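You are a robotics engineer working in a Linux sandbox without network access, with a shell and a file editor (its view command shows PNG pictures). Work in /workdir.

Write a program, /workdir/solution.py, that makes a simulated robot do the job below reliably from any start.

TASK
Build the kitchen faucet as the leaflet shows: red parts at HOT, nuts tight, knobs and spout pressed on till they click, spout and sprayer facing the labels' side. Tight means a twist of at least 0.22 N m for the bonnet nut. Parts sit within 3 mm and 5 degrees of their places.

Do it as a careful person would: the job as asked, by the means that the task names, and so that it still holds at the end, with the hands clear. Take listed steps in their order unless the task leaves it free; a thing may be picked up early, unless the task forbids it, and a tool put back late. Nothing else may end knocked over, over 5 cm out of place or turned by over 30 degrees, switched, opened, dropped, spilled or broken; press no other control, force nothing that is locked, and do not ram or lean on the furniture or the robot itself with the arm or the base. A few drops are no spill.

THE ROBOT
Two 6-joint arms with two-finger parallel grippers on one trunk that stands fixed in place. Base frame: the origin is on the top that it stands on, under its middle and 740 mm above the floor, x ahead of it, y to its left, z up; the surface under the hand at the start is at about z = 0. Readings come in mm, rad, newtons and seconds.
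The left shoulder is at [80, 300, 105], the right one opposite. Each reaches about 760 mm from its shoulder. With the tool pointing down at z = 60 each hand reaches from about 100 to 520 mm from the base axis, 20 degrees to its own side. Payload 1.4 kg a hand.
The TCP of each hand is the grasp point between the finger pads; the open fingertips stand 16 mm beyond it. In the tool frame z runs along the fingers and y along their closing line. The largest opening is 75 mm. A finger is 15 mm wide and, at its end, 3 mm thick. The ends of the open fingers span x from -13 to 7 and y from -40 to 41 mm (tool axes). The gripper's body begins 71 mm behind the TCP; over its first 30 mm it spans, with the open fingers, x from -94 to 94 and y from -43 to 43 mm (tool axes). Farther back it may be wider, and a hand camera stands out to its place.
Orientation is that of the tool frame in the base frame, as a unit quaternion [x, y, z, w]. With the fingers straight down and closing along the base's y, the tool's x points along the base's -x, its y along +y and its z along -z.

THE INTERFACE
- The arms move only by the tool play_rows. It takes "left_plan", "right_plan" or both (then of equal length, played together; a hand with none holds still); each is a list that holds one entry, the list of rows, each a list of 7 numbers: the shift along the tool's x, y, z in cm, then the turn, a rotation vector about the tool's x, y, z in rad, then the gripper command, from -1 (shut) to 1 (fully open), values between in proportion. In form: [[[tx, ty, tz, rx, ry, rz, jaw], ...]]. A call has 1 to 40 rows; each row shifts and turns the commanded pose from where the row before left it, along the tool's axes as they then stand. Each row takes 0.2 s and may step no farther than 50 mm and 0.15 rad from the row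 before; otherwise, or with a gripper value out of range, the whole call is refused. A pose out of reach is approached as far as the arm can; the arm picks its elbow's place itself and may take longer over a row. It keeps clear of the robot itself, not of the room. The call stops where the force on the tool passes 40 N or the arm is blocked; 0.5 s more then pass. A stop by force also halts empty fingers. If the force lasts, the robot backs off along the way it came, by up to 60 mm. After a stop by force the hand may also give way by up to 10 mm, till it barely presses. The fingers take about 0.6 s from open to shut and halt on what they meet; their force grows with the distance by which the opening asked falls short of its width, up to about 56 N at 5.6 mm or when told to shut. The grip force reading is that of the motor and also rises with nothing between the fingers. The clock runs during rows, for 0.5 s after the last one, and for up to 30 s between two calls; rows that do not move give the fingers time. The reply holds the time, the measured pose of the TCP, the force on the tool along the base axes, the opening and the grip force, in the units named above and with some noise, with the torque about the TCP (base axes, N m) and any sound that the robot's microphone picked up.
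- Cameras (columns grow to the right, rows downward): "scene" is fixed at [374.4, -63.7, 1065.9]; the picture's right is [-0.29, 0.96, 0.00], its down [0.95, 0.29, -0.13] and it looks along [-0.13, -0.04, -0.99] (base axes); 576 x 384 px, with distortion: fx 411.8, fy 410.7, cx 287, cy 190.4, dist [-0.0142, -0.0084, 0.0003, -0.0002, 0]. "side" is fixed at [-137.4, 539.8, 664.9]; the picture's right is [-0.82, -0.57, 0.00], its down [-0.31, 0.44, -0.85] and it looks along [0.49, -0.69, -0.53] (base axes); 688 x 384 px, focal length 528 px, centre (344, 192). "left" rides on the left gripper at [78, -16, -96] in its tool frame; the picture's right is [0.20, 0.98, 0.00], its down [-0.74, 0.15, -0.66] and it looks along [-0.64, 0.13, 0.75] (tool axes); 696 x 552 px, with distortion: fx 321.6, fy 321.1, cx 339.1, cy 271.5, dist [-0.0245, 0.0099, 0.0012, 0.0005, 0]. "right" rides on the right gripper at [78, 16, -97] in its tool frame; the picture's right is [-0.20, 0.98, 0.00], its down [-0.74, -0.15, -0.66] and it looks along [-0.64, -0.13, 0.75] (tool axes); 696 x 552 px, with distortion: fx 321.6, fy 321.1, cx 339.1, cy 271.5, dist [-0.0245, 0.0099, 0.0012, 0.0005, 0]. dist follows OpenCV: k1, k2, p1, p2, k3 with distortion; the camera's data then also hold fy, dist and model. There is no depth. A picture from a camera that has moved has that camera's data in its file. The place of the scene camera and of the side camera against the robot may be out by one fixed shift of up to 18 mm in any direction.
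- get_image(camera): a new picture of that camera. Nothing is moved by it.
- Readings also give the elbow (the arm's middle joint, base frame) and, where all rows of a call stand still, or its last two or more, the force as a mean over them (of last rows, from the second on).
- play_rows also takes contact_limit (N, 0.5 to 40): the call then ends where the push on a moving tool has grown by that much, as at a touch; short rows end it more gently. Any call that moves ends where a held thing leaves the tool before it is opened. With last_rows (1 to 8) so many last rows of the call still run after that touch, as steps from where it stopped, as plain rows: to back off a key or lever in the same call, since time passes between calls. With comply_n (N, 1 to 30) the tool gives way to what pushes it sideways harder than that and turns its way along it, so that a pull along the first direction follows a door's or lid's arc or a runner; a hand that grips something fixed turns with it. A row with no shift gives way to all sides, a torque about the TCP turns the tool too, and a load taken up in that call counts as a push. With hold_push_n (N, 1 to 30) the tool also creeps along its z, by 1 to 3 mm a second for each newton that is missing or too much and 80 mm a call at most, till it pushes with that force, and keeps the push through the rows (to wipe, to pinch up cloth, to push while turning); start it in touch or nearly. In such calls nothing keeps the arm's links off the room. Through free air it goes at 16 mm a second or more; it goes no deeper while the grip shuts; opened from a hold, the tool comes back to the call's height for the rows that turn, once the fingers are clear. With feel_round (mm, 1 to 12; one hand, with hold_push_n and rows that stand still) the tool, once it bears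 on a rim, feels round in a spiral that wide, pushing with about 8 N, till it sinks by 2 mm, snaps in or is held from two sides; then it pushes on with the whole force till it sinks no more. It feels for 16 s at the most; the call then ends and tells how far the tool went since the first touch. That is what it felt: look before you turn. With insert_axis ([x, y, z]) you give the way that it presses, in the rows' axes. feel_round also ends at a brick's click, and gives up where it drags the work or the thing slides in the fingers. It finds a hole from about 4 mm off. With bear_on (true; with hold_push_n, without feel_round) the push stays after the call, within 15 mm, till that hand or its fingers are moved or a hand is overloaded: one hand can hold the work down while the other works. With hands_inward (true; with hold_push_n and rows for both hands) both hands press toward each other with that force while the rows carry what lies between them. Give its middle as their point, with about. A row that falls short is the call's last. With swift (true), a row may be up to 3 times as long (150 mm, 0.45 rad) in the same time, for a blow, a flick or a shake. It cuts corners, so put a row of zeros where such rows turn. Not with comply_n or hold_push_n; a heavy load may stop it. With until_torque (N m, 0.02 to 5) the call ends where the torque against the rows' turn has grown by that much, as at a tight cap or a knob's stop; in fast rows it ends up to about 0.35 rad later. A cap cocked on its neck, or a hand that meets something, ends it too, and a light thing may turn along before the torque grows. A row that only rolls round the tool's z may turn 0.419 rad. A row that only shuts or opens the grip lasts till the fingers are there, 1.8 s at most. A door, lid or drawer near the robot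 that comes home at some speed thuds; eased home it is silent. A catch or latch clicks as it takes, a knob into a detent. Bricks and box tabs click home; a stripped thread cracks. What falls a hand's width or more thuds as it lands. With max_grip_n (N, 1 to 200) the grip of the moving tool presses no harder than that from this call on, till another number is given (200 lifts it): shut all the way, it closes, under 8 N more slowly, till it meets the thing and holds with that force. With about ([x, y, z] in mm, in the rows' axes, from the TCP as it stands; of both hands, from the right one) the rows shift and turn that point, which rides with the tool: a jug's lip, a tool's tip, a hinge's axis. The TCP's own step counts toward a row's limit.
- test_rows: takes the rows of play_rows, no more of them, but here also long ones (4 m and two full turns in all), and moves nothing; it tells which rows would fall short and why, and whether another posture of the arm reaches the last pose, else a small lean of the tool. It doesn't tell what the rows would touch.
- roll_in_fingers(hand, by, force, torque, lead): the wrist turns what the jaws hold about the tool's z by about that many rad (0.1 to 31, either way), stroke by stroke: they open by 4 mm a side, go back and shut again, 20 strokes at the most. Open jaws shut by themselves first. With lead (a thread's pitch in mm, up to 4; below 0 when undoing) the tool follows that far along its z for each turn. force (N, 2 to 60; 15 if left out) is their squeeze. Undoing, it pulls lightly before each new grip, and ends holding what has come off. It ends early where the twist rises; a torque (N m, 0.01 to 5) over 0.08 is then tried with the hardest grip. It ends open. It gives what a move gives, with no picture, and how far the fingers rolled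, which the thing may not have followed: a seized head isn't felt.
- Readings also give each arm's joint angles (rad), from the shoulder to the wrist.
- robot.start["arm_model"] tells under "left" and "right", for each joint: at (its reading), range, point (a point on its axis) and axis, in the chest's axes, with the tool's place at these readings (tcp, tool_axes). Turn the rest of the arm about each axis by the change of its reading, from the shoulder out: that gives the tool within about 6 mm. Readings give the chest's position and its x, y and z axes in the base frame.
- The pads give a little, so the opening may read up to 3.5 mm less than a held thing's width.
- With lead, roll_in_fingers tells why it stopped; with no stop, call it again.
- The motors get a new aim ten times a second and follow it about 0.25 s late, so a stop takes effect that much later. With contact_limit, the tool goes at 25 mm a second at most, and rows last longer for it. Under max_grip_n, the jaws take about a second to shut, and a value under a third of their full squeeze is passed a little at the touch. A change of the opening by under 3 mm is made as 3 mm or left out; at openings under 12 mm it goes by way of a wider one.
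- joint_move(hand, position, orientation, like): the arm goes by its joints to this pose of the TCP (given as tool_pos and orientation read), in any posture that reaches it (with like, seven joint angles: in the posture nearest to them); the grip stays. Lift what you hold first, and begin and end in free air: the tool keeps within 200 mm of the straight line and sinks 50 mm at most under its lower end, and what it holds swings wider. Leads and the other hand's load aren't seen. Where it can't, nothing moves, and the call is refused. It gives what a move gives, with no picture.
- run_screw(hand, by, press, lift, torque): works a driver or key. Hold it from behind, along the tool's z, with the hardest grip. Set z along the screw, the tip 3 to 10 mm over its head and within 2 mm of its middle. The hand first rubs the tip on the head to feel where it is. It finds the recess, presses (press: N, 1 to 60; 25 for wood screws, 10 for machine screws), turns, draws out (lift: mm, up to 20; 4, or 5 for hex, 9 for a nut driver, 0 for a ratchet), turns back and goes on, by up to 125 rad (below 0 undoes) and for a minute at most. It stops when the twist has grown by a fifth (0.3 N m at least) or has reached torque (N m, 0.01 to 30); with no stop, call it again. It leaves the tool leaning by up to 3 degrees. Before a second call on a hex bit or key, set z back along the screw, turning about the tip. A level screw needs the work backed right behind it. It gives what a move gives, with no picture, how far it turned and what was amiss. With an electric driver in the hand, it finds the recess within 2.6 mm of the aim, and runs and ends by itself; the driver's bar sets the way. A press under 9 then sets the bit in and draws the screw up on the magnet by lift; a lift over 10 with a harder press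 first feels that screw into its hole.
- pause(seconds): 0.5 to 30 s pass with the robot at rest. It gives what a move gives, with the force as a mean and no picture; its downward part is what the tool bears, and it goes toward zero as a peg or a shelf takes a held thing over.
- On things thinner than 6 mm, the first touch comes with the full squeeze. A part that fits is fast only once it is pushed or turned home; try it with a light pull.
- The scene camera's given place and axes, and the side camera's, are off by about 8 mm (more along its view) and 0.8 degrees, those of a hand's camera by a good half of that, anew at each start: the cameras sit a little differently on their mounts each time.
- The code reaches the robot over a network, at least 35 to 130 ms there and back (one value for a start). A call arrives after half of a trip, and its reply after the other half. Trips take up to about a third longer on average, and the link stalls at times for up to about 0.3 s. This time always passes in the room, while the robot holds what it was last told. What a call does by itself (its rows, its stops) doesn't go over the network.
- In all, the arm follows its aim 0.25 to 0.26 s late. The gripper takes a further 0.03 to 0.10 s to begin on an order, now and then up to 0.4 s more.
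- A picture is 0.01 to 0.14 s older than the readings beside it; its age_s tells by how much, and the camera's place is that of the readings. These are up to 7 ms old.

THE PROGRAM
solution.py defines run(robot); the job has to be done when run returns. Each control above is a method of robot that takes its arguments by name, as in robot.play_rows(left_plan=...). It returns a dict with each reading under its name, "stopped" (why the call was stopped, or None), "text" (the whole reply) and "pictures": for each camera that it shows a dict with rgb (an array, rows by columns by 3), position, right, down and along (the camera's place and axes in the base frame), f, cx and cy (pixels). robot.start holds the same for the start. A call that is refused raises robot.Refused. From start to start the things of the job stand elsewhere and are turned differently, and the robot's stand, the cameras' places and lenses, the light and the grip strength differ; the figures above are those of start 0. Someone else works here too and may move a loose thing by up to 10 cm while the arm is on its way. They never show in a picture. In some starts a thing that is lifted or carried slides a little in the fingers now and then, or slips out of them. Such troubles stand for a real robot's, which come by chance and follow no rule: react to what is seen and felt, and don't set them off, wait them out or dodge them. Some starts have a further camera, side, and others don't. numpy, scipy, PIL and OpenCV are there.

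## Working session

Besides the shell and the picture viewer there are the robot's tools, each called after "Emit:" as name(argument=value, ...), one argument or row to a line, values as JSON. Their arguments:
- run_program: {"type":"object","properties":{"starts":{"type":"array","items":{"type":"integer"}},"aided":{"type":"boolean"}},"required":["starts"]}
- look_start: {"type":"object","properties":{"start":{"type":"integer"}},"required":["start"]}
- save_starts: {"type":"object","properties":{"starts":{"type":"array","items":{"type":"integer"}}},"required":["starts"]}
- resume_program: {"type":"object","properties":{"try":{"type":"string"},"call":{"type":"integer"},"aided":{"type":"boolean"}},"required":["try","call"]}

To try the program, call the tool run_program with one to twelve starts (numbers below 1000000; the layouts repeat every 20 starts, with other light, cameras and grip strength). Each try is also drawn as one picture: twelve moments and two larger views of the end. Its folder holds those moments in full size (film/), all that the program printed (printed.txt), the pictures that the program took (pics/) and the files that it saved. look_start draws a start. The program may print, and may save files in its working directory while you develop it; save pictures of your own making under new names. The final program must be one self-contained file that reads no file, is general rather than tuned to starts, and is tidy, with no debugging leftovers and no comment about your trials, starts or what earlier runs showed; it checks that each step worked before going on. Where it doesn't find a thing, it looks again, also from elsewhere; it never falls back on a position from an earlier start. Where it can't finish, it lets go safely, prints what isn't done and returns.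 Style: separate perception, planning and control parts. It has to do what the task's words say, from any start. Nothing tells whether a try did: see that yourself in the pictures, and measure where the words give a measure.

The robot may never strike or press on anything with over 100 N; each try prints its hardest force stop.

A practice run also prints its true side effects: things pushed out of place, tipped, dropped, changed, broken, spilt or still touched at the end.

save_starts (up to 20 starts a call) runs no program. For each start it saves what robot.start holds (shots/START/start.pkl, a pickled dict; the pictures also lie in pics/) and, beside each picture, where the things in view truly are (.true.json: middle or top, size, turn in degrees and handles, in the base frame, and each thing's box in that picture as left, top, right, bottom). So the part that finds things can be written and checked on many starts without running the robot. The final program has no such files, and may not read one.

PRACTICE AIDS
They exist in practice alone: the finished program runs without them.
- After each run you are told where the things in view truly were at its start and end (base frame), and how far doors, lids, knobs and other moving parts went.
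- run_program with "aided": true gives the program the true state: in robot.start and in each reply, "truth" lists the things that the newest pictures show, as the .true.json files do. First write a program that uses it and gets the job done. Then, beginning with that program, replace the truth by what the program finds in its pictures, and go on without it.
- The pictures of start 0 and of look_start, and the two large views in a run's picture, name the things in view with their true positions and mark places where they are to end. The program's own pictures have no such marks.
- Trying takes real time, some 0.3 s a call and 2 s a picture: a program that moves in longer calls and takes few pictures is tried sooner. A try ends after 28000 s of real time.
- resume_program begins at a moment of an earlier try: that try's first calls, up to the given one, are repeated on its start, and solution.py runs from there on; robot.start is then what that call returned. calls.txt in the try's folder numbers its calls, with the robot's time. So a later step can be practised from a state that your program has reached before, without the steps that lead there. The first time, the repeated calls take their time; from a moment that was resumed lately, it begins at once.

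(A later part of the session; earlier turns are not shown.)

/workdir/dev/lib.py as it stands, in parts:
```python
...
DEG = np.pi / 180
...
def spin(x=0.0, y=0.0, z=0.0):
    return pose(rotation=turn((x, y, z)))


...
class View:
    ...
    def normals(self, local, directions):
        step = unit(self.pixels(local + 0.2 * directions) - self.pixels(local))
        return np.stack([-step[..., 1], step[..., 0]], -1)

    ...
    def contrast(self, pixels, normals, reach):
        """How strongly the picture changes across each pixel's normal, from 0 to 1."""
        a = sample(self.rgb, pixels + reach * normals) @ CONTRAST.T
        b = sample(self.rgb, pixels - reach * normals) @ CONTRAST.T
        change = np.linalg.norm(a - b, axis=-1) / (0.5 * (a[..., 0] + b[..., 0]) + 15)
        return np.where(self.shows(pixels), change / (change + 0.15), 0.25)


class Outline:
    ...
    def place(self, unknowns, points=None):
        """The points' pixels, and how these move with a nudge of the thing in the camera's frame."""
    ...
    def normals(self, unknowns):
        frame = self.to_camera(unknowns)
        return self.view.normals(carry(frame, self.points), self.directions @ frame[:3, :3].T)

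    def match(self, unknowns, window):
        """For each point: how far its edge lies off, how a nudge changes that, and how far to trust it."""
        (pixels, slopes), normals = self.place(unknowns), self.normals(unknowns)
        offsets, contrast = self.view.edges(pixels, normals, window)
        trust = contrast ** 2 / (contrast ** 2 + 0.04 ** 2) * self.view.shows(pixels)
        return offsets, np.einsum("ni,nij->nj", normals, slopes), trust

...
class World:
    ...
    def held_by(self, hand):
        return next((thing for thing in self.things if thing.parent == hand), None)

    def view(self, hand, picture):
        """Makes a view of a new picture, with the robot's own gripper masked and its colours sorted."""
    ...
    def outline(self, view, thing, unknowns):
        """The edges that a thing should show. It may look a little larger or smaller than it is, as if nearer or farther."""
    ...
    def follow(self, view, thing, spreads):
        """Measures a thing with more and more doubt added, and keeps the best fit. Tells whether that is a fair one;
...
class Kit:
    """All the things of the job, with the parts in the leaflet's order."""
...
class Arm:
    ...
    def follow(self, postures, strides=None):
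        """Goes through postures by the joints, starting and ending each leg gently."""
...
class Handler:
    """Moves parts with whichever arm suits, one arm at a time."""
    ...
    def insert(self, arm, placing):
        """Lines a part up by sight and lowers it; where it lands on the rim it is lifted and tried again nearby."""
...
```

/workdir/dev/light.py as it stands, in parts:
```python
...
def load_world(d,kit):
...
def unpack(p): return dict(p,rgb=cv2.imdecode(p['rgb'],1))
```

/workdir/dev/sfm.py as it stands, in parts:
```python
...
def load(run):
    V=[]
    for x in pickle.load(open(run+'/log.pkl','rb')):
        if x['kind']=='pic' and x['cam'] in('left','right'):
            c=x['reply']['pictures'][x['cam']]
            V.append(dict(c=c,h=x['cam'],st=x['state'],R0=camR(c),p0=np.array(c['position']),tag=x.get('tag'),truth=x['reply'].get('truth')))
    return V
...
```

View /workdir/tmp/a.png

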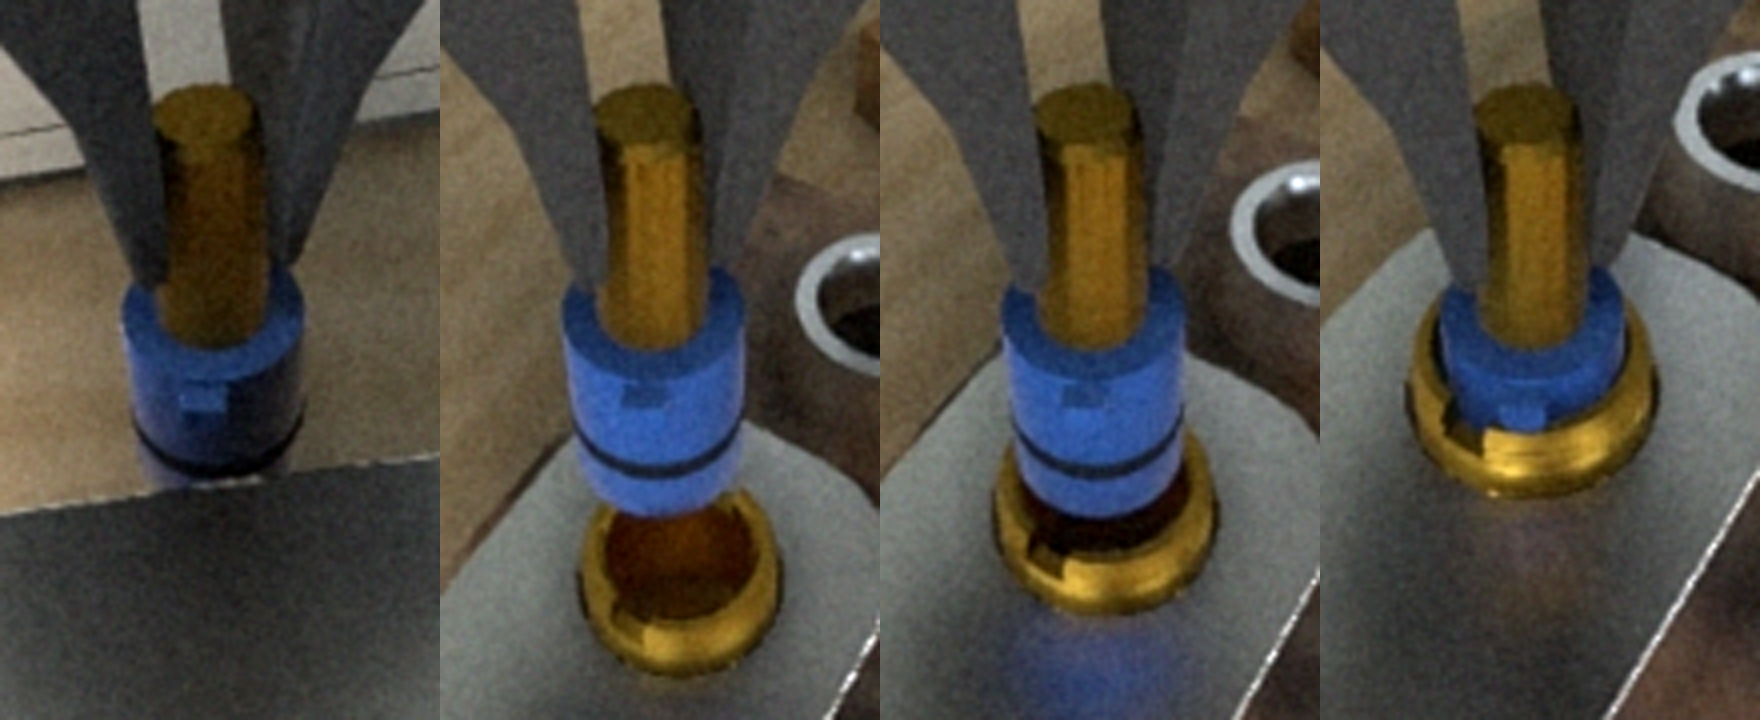

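```bash
cd /workdir && cat > tmp/y2.py <<'E'
import sys;sys.path.insert(0,'/workdir/dev')
from light import *
import pickle,glob
np.set_printoptions(linewidth=220,precision=0,suppress=True)
kit=Kit();out=[]
for run in sorted(glob.glob('runs/055_*')):
    cnt={}
    for f in sorted(glob.glob(run+'/w0*.pkl')):
        d=pickle.load(open(f,'rb'))
        if d['n']>330: break
        W=load_world(d['world'],kit);t=W.held_by(d['hand'])
        if t not in kit.cartridges: continue
        cnt[t]=cnt.get(t,0)+1
        if cnt[t]>4: continue
        v=W.view(d['hand'],unpack(d['picture']))
        W.follow(v,t,(Handler.HOLD_DOUBT/2,))
        anchor=t.anchor;yaws=np.arange(-90,90,6)*DEG;rec=[]
        for y in yaws:
            t.anchor=anchor@spin(z=y);o=W.outline(v,t,W.belief.mean);x=W.belief.mean
            off,_,tr=o.match(x,2)
            rec.append(dict(c=v.contrast(o.place(x)[0],o.normals(x),1.3),off=off,tr=tr,pts=o.points))
        t.anchor=anchor
        out.append((run[-3:],t.name,d['n'],rec))
pickle.dump(out,open('tmp/yaw.pkl','wb'))
E
time python3 tmp/y2.py
cat > tmp/y3.py <<'E'
import pickle,numpy as np
out=pickle.load(open('tmp/yaw.pkl','rb'));Y=np.arange(-90,90,6)
def show(m):
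    k=m.argmax();far=np.abs((Y-Y[k]+90)%180-90)>14
    return f'{Y[k]:4d} +{m[k]-m[15]:4.1f} /{m[k]-m[far].max():4.1f}'
for run,name,n,rec in out:
    s=[]
    for f in (lambda r:np.sum(r['c']-.33),lambda r:np.sum(r['c']-.2),lambda r:np.sum(r['tr']*np.exp(-(r['off']/0.9)**2)-0.3),lambda r:np.sum(r['c']*r['tr']*np.exp(-(r['off']/0.9)**2)-0.1)):
        s.append(show(np.array([f(r) for r in rec])))
    print(run,name[:3],n,' | '.join(s))
E
python3 tmp/y3.py
```

```text
604 red 76    0 + 0.0 / 8.6 |    0 + 0.0 / 9.4 |    0 + 0.0 / 6.1 |    0 + 0.0 / 7.5
604 red 78    0 + 0.0 / 8.5 |    0 + 0.0 / 8.9 |    0 + 0.0 / 5.3 |    0 + 0.0 / 7.5
604 red 81    0 + 0.0 / 9.1 |    0 + 0.0 /10.1 |    0 + 0.0 / 7.9 |    0 + 0.0 / 8.3
604 red 84    0 + 0.0 / 9.4 |    0 + 0.0 /10.0 |    0 + 0.0 / 6.4 |    0 + 0.0 / 7.9
604 blu 117   -6 + 1.8 / 1.1 |   -6 + 1.9 / 0.9 |  -78 + 1.3 / 0.1 |  -78 + 1.3 / 0.7
604 blu 119   -6 + 2.3 / 2.0 |   -6 + 2.4 / 1.8 |   -6 + 3.6 / 2.5 |   -6 + 3.0 / 2.2
604 blu 122   -6 + 1.1 / 4.6 |   -6 + 1.0 / 4.6 |    0 + 0.0 / 0.0 |    0 + 0.0 / 1.0
604 blu 124   -6 + 1.5 / 4.4 |   -6 + 1.5 / 4.3 |    0 + 0.0 / 0.3 |    0 + 0.0 / 1.3
655 red 77    0 + 0.0 / 6.5 |    0 + 0.0 / 6.6 |    0 + 0.0 / 4.9 |    0 + 0.0 / 7.4
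655 red 79    0 + 0.0 / 5.8 |    0 + 0.0 / 6.2 |    0 + 0.0 / 6.0 |    0 + 0.0 / 8.3
655 red 83    0 + 0.0 / 6.6 |    0 + 0.0 / 7.0 |    0 + 0.0 / 6.9 |    0 + 0.0 / 9.0
655 red 86    0 + 0.0 / 6.6 |    0 + 0.0 / 6.9 |    0 + 0.0 / 8.6 |    0 + 0.0 / 8.5
655 blu 111    0 + 0.0 / 8.6 |    0 + 0.0 / 9.6 |    0 + 0.0 / 4.9 |    0 + 0.0 / 7.6
655 blu 113    0 + 0.0 / 8.6 |    0 + 0.0 / 9.7 |    0 + 0.0 / 8.7 |    0 + 0.0 / 9.1
655 blu 116    0 + 0.0 / 9.7 |    0 + 0.0 /10.9 |    0 + 0.0 / 8.8 |    0 + 0.0 / 9.9
655 blu 120    0 + 0.0 / 9.3 |    0 + 0.0 /10.4 |    0 + 0.0 / 6.3 |    0 + 0.0 / 8.4
819 red 76    0 + 0.0 / 3.5 |    0 + 0.0 / 3.6 |    0 + 0.0 / 3.9 |    0 + 0.0 / 4.2
819 red 78   12 + 2.9 / 3.0 |   12 + 2.9 / 2.5 |    6 + 3.2 / 2.2 |    6 + 3.3 / 3.1
819 red 82    6 + 2.7 / 1.8 |    6 + 2.6 / 1.8 |    6 + 5.4 / 2.0 |    6 + 4.6 / 2.7
819 red 86    6 + 3.1 / 1.7 |    6 + 3.0 / 1.7 |    6 + 4.2 / 1.6 |    6 + 3.8 / 2.2
819 blu 106    0 + 0.0 / 7.9 |    0 + 0.0 / 7.8 |    0 + 0.0 / 4.7 |    0 + 0.0 / 7.6
819 blu 108    0 + 0.0 / 8.2 |    0 + 0.0 / 9.1 |    0 + 0.0 / 5.4 |    0 + 0.0 / 7.2
819 blu 112    0 + 0.0 / 9.1 |    0 + 0.0 / 9.3 |    0 + 0.0 / 6.1 |    0 + 0.0 / 7.9
819 blu 116    0 + 0.0 / 9.0 |    0 + 0.0 / 9.8 |    0 + 0.0 / 7.2 |    0 + 0.0 / 8.9
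908 red 84    0 + 0.0 / 8.1 |    0 + 0.0 / 8.4 |    0 + 0.0 / 5.8 |    0 + 0.0 / 6.6
908 red 86    0 + 0.0 / 8.4 |    0 + 0.0 / 8.4 |    0 + 0.0 / 2.8 |    0 + 0.0 / 4.9
908 red 90    0 + 0.0 / 6.7 |    0 + 0.0 / 6.6 |    0 + 0.0 / 2.7 |    0 + 0.0 / 4.5
908 red 91    0 + 0.0 / 6.9 |    0 + 0.0 / 6.8 |    0 + 0.0 / 4.8 |    0 + 0.0 / 5.4
908 blu 116    0 + 0.0 /11.5 |    0 + 0.0 /11.5 |    0 + 0.0 / 4.9 |    0 + 0.0 / 8.4
908 blu 118    0 + 0.0 /11.7 |    0 + 0.0 /12.8 |    0 + 0.0 / 8.5 |    0 + 0.0 /10.0
908 blu 122    0 + 0.0 /10.8 |    0 + 0.0 /11.1 |    0 + 0.0 / 9.1 |    0 + 0.0 /10.2
908 blu 126    0 + 0.0 /11.1 |    0 + 0.0 /11.4 |    0 + 0.0 / 6.4 |    0 + 0.0 / 9.0
910 red 71    0 + 0.0 / 7.5 |    0 + 0.0 / 7.4 |    0 + 0.0 / 6.5 |    0 + 0.0 / 6.9
910 red 73    0 + 0.0 / 8.3 |    0 + 0.0 / 8.1 |    0 + 0.0 / 6.8 |    0 + 0.0 / 7.0
910 red 76    0 + 0.0 / 8.2 |   -6 + 0.2 / 9.0 |    0 + 0.0 / 6.1 |    0 + 0.0 / 6.5
910 red 80    0 + 0.0 / 8.3 |   -6 + 0.2 / 8.1 |    0 + 0.0 / 6.8 |    0 + 0.0 / 6.7
910 blu 104   30 + 2.2 / 1.4 |   30 + 2.2 / 1.3 |   66 + 2.4 / 0.0 |   30 + 1.3 / 0.2
910 blu 106  -12 + 1.7 / 0.1 |  -12 + 1.7 / 0.1 |   72 + 3.7 / 0.8 |   72 + 2.6 / 1.0
910 blu 110   72 + 1.4 / 0.1 |   72 + 1.5 / 0.1 |  -60 + 2.3 / 0.2 |   30 + 1.4 / 0.1
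910 blu 113   30 + 1.2 / 0.5 |   30 + 1.4 / 0.5 |   30 + 1.0 / 1.0 |   30 + 0.4 / 0.1
914 red 72    0 + 0.0 / 8.3 |    0 + 0.0 / 9.0 |    0 + 0.0 / 1.4 |    0 + 0.0 / 3.3
914 red 74    0 + 0.0 / 8.4 |    0 + 0.0 / 8.8 |    0 + 0.0 / 4.6 |    0 + 0.0 / 6.1
914 red 77    0 + 0.0 / 7.7 |    0 + 0.0 / 8.1 |    0 + 0.0 / 5.0 |    0 + 0.0 / 6.3
914 red 80    0 + 0.0 / 7.8 |    0 + 0.0 / 8.0 |    0 + 0.0 / 3.6 |    0 + 0.0 / 5.2
914 blu 108    0 + 0.0 / 2.6 |    0 + 0.0 / 2.4 |    0 + 0.0 / 2.6 |    0 + 0.0 / 1.7
914 blu 110   12 + 1.3 / 0.7 |   12 + 1.5 / 0.0 |  -18 + 1.1 / 1.1 |   48 + 0.5 / 0.4
914 blu 113   12 + 2.4 / 1.8 |   12 + 2.5 / 1.6 |  -18 + 1.0 / 0.1 |   24 + 1.3 / 0.7
914 blu 115   12 + 1.0 / 1.2 |   12 + 1.1 / 1.0 |  -18 + 2.1 / 0.9 |  -72 + 1.0 / 0.7
real	0m33.425s
user	0m31.785s
sys	0m0.647s
```

```bash
cd /workdir
sed -n 1,36p dev/dbg.py; sed -n 52,200p dev/dbg.py; ls runs/053_start908 runs/055_start908 | head -40; sed -n 585,600p runs/053_start908/calls.txt | cut -c1-200
```

```text
"""dev instrumentation of lib"""
from hx import *
import traceback,sys
from light import *
LOG=open('log.txt','w');CUR={}
def log(*a): print(f"[{CUR['R'].n} {CUR['R'].last['clock']:.0f}s]",*a,file=LOG,flush=True)
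def f1(v): return '['+' '.join('%.1f'%x for x in v)+']'
def pitch_of(T): return round(np.arccos(-T[2,2])/DEG)
class Rec2(Rec):
    def __getattr__(s,name):
        if name.startswith('__') or name=='r': raise AttributeError(name)
        def f(**k):
            r=getattr(s.r,name)(**k);s.n+=1
            if r.get('truth'): s.truth=r['truth']
            if name!='get_image':
                s.last=r;e=extra(r)
                if e: log('  >>',' | '.join(e)[:260])
            return r
        return f
def wrap_(cls,name,after=None,before=None):
    o=getattr(cls,name)
    def f(s,*a,**k):
        b=before(s,*a,**k) if before else None
        r=o(s,*a,**k)
        if after: after(s,r,b,*a,**k)
        return r
    setattr(cls,name,f)
FITS=[]
def m_before(W,v,t,*a,**k): return inverse(W.frame(v.posture.hand))@W.frame(t)
def m_after(W,r,b,v,t,*a,**k):
    F=inverse(W.frame(v.posture.hand))@W.frame(t);d=difference(F,b);FITS.append((t,f'{t.name} {r.support:.2f}/{r.share:.1f} {np.linalg.norm(d[:3]):.1f}mm {np.linalg.norm(d[3:])/DEG:.1f}d'))
wrap_(World,'measure',m_after,m_before)
SAME=[]
wrap_(Outline,'sameness',lambda s,r,b,*a:SAME.append('%.2f'%r))
wrap_(World,'pair',lambda s,r,b,v,t:log('   pair',*SAME,'twins',len(v.twins)) if SAME else None,lambda *a:SAME.clear())
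_watch=Handler.watch
    miss=[t.name for t in [s.kit.body,s.kit.holder]+s.kit.parts if t not in s.world.things]
    if miss: log('MISSING',miss)
wrap_(Finder,'take_stock',stock)
MER=[]
wrap_(Finder,'find',lambda s,r,b,t,*a:log('  find',t.name,round(r,2),*([f1(s.world.middle(t)),'tilt %.0f'%(tilt(s.world.frame(t))/DEG)] if r else []),'%.0fs'%(time.time()-b)) if r<.5 or t in s.doubted else None,lambda *a:time.time())
wrap_(Planner,'carrying',lambda s,r,b,part,g:log('  plan',part.name,'->',getattr(g.parent,'name','table'),r.hand,'%.1f'%r.cost,'%.0fs'%(time.time()-b)) if r.cost>5 or not upright(s.world.frame(part)) else None,lambda *a:time.time())
wrap_(Handler,'set_down',lambda s,r,b,arm,part,g:log('  down',part.name,f1(r[:3,3]),'tilt %.0f'%(tilt(r)/DEG),'is %.0f'%(tilt(s.world.frame(part))/DEG),'pitch',pitch_of(arm.pose())))
def reached(s,r,b,part,plan,place=None):
    arm,c=r;T=(place() if place else s.world.frame(part))@c.grip.tool@shift(y=c.grip.aside);log(' reached',part.name,arm.hand,'cost %.1f'%c.cost,'pitch',pitch_of(T),'head %.0f'%(wrap(heading(T)+np.pi)/DEG),'lean %.0f'%(np.arctan2(-c.grip.tool[2,0],-c.grip.tool[2,2])/DEG),f1(c.grip.tool[:3,3]),'goal',c.goal,'miss',f1(difference(arm.pose(),T)[:3]))
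wrap_(Handler,'reach',reached)
wrap_(Handler,'close_on',lambda s,r,b,arm,part,*a:log('  gap',arm.gap(),arm.reply[arm.hand+'_finger_force']))
def felt(a,r,b,T,*x,**k):
    d=difference(a.pose(),T);log('  felt',f1(d[:3]),f1(d[3:]/DEG),'F',a.reply[a.hand+'_force'])
wrap_(Arm,'feel_to',felt)
def settled(a,r,b,T,*x):
    if CUR['R'].n>b: d=difference(a.pose(),T);log('  settled x%d'%(CUR['R'].n-b),f1(d[:3]),f1(d[3:]/DEG))
wrap_(Arm,'settle',settled,lambda *a:CUR['R'].n)
wrap_(Arm,'bear_down',lambda a,r,b,p:log('  bear %.0f'%p,'moved',f1(difference(a.pose(),b)[:3]),f1(difference(a.pose(),b)[3:]/DEG),'F',a.reply[a.hand+'_force'],'T',a.reply[a.hand+'_wrist_torque']),lambda a,p:a.pose())
_lg=Handler.let_go
def let_go(s,arm,part,*a):
    _lg(s,arm,part,*a)
    if part.parent: log(' left',part.name,f1(np.array(s.offset(part))/[1,1,DEG,DEG]))
Handler.let_go=let_go
def _print(*a):
    if sys.exc_info()[0] not in (None,Mishap): log('!! BUG',traceback.format_exc()[-900:])
    log('!!',*a);SAID.append(' '.join(map(str,a))[:110])
SAID=[];wrap_(Handler,'draw_out',lambda s,r,b,arm,part:log('  drawn',r,'holder',f1(difference(s.world.frame(s.kit.holder),b)/[1,1,1,DEG,DEG,DEG]),arm.reply[arm.hand+'_force']),lambda s,*a:s.world.frame(s.kit.holder))
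lib.print=_print
def routed(s,r,b,goal,gap):
    who=[];q=s.world.joints(s.hand);names=['stand']+[t.name for t in s.world.things if t.parent not in HANDS]+['table','other arm','own arm','maybe','clutter']
    for node,room in r:
        if room<5:
            k,p,l=s.rooms(np.linspace(q,node,14),gap,s.world.held_by(s.hand));m=np.vstack([k,p*0+40,l+15])[:,1:-1];i=np.unravel_index(m.argmin(),m.shape);who.append('%s@%d'%(names[i[0]],i[1]))
        q=node
    log('  route' if not who else '  tight',s.hand[0],[round(float(x[1])) for x in r],*who)
wrap_(Space,'route',routed)
wrap_(Space,'way_out',lambda s,r,b,*a:log('  way_out',f1(r)) if r.any() else None)
wrap_(Placing,'entered',lambda s,r,b:log('  entered' if r else '  RIM',s.part.name,f1(b),'->',f1(s.offset())),lambda s:s.offset())
def truth_of(name):
    return [t for t in (CUR['R'].truth or []) if t['name']==name]
def traced(a,r,b,T,push=0,**k):
    if 'until_torque' in k: log('  stroke',len(T),'rows ->',r,'turned %.1f'%(difference(a.pose(),b)[5]/DEG),'F',a.reply[a.hand+'_force'],'T',a.reply[a.hand+'_wrist_torque'],'gap',a.gap())
wrap_(Arm,'trace',traced,lambda a,*x,**k:a.pose())
LAG=open('lag.pkl','wb')
def played(a,r,b,poses,**k):
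    h=a.hand;pickle.dump(dict(n=CUR['R'].n,hand=h,q0=b[0],c0=b[1],q=a.world.joints(h).copy(),c=joints_for(h,a.command),way=joints_for(h,np.array(poses)),trim=a.trim.copy(),borne=a.borne,k=k,ok=r,F=a.reply[h+'_force'],T=a.reply[h+'_wrist_torque'],by=sys._getframe(2).f_code.co_name,held=getattr(a.world.held_by(h),'name',None)),LAG);LAG.flush()
import sys
wrap_(Arm,'play',played,lambda a,*x,**k:(a.world.joints(a.hand).copy(),joints_for(a.hand,a.command)))
def checkpoint(B,i):
    R=CUR['R'];B.planner.shunned=[]
    for a in B.arms.values(): a.robot=None
    B.world.held_views=[];keep=[(t,t.grips,t.finer_grips) for t in B.kit.parts];C=B.world.clutter;F=C and C.fields
    for t in B.kit.parts: t.grips=t.finer_grips=None
    if C: C.fields=[f.astype(np.float32) for f in F]
    pickle.dump((R.n,i,B),open(f'ck{i:02d}.pkl','wb'))
    if C: C.fields=F
    for t,a,b in keep: t.grips,t.finer_grips=a,b
    for a in B.arms.values(): a.robot=R
for _n in ('tighten','face','press','confirm'): wrap_(Builder,_n,None,lambda s,p,_n=_n:log(' STAGE',_n,p.name))
wrap_(Builder,'accept',lambda s,r,b,p:log('  accept',r,p.name,f1(b)),lambda s,p:np.array(s.offset(p))/[1,1,DEG,DEG])
DROPS=set()
_sd=Handler.set_down
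def leaky(B,arm,part,goals):
    """practice: let the part go early on its way, once"""
    if part in DROPS:
        DROPS.discard(part);R=CUR['R']
        class Leak:
            Refused=R.Refused
            def joint_move(s,**a): return R.joint_move(**a)
            def play_rows(s,**a):
                rows=a[arm.hand+'_plan'][0];n=int(CUR['rng'].integers(0,max(1,min(10,len(rows)-3))));arm.robot=R
                arm.opening=min(part.width+9,75);log('DROP',part.name,'row',n,'of',len(rows));del rows[n+3:]
                for r in rows[n:]: r[6]=2*arm.opening/75-1
                arm.call(R.play_rows,**a);arm.adrift=True;arm.anchor();arm.set_opening(0);raise Mishap('practice drop')
        arm.robot=Leak()
    return _sd(B,arm,part,goals)
Handler.set_down=leaky
def drive(robot,ck=None,stop=99,drops=(),only=None,seed=0,later=None):
    i0=0
    if ck:
        from fallen import rebuild
        n,i0,B=pickle.load(open(ck,'rb'));R=CUR['R']=Rec2(robot,n);B=rebuild(B)
        for a in B.arms.values(): a.robot=R
        if later:
            R.n=later;B.world.read(robot.start);B.stale=True;B.finder.doubted.add(B.kit.parts[i0])
            for a in B.arms.values():
                a.command,a.adrift,a.reply,a.opening,a.trim=a.reading(),True,robot.start,max(a.gap(),10),np.zeros(6)
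    else: R=CUR['R']=Rec2(robot);B=Builder(R)
    CUR['rng']=np.random.default_rng(seed+int(os.getcwd().split('start')[-1].split('_')[0]));steps=B.kit.parts+B.kit.swivelling;failed=[]
    DROPS.update(steps[i] for i in drops)
    try:
        for i,part in list(enumerate(steps))[i0:stop]:
            if only and i not in only or any(abs(part.seat[1,3]-steps[j].seat[1,3])<1 and (j>0 and j!=7) for j in failed): continue
            checkpoint(B,i);log('STEP',i,part.name)
            if not B.attempt(part):
                failed.append(i)
                if not drops: break
                B.clear_away()
        B.clear_away();print(f'FAILED at {failed}' if failed else 'DONE','surveys',B.surveys,'|',' | '.join(x for x in SAID if 'practice' not in x and 'not where it was' not in x)[:420])
    except Exception as e:
        log(traceback.format_exc()[-1500:]);print('CRASH',repr(e),' | '.join(SAID)[:500])
    return B
runs/053_start908:
calls.txt
film.png
printed.txt
solution.py

runs/055_start908:
calls.txt
ck00.pkl
ck01.pkl
ck02.pkl
ck03.pkl
ck04.pkl
ck05.pkl
ck06.pkl
ck07.pkl
ck08.pkl
ck09.pkl
ck10.pkl
ck11.pkl
film
film.png
lag.pkl
log.txt
o0037.jpg
o0040.jpg
o0048.jpg
o0050.jpg
o0054.jpg
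o0058.jpg
o0064.jpg
o0068.jpg
o0071.jpg
o0073.jpg
o0077.jpg
o0084.jpg
o0086.jpg
o0090.jpg
o0091.jpg
o0096.jpg
585 1091.0 s play_rows
586 1092.6 s play_rows
587 1094.0 s play_rows
588 1095.4 s play_rows
589 1096.6 s play_rows
590 1099.8 s play_rows
591 1100.8 s play_rows
592 1101.8 s play_rows
593 1103.0 s play_rows
594 1103.1 s get_image
595 1104.7 s play_rows
596 1105.5 s play_rows
597 1106.5 s play_rows
598 1107.7 s play_rows
599 1109.9 s play_rows
600 1110.0 s get_image
```

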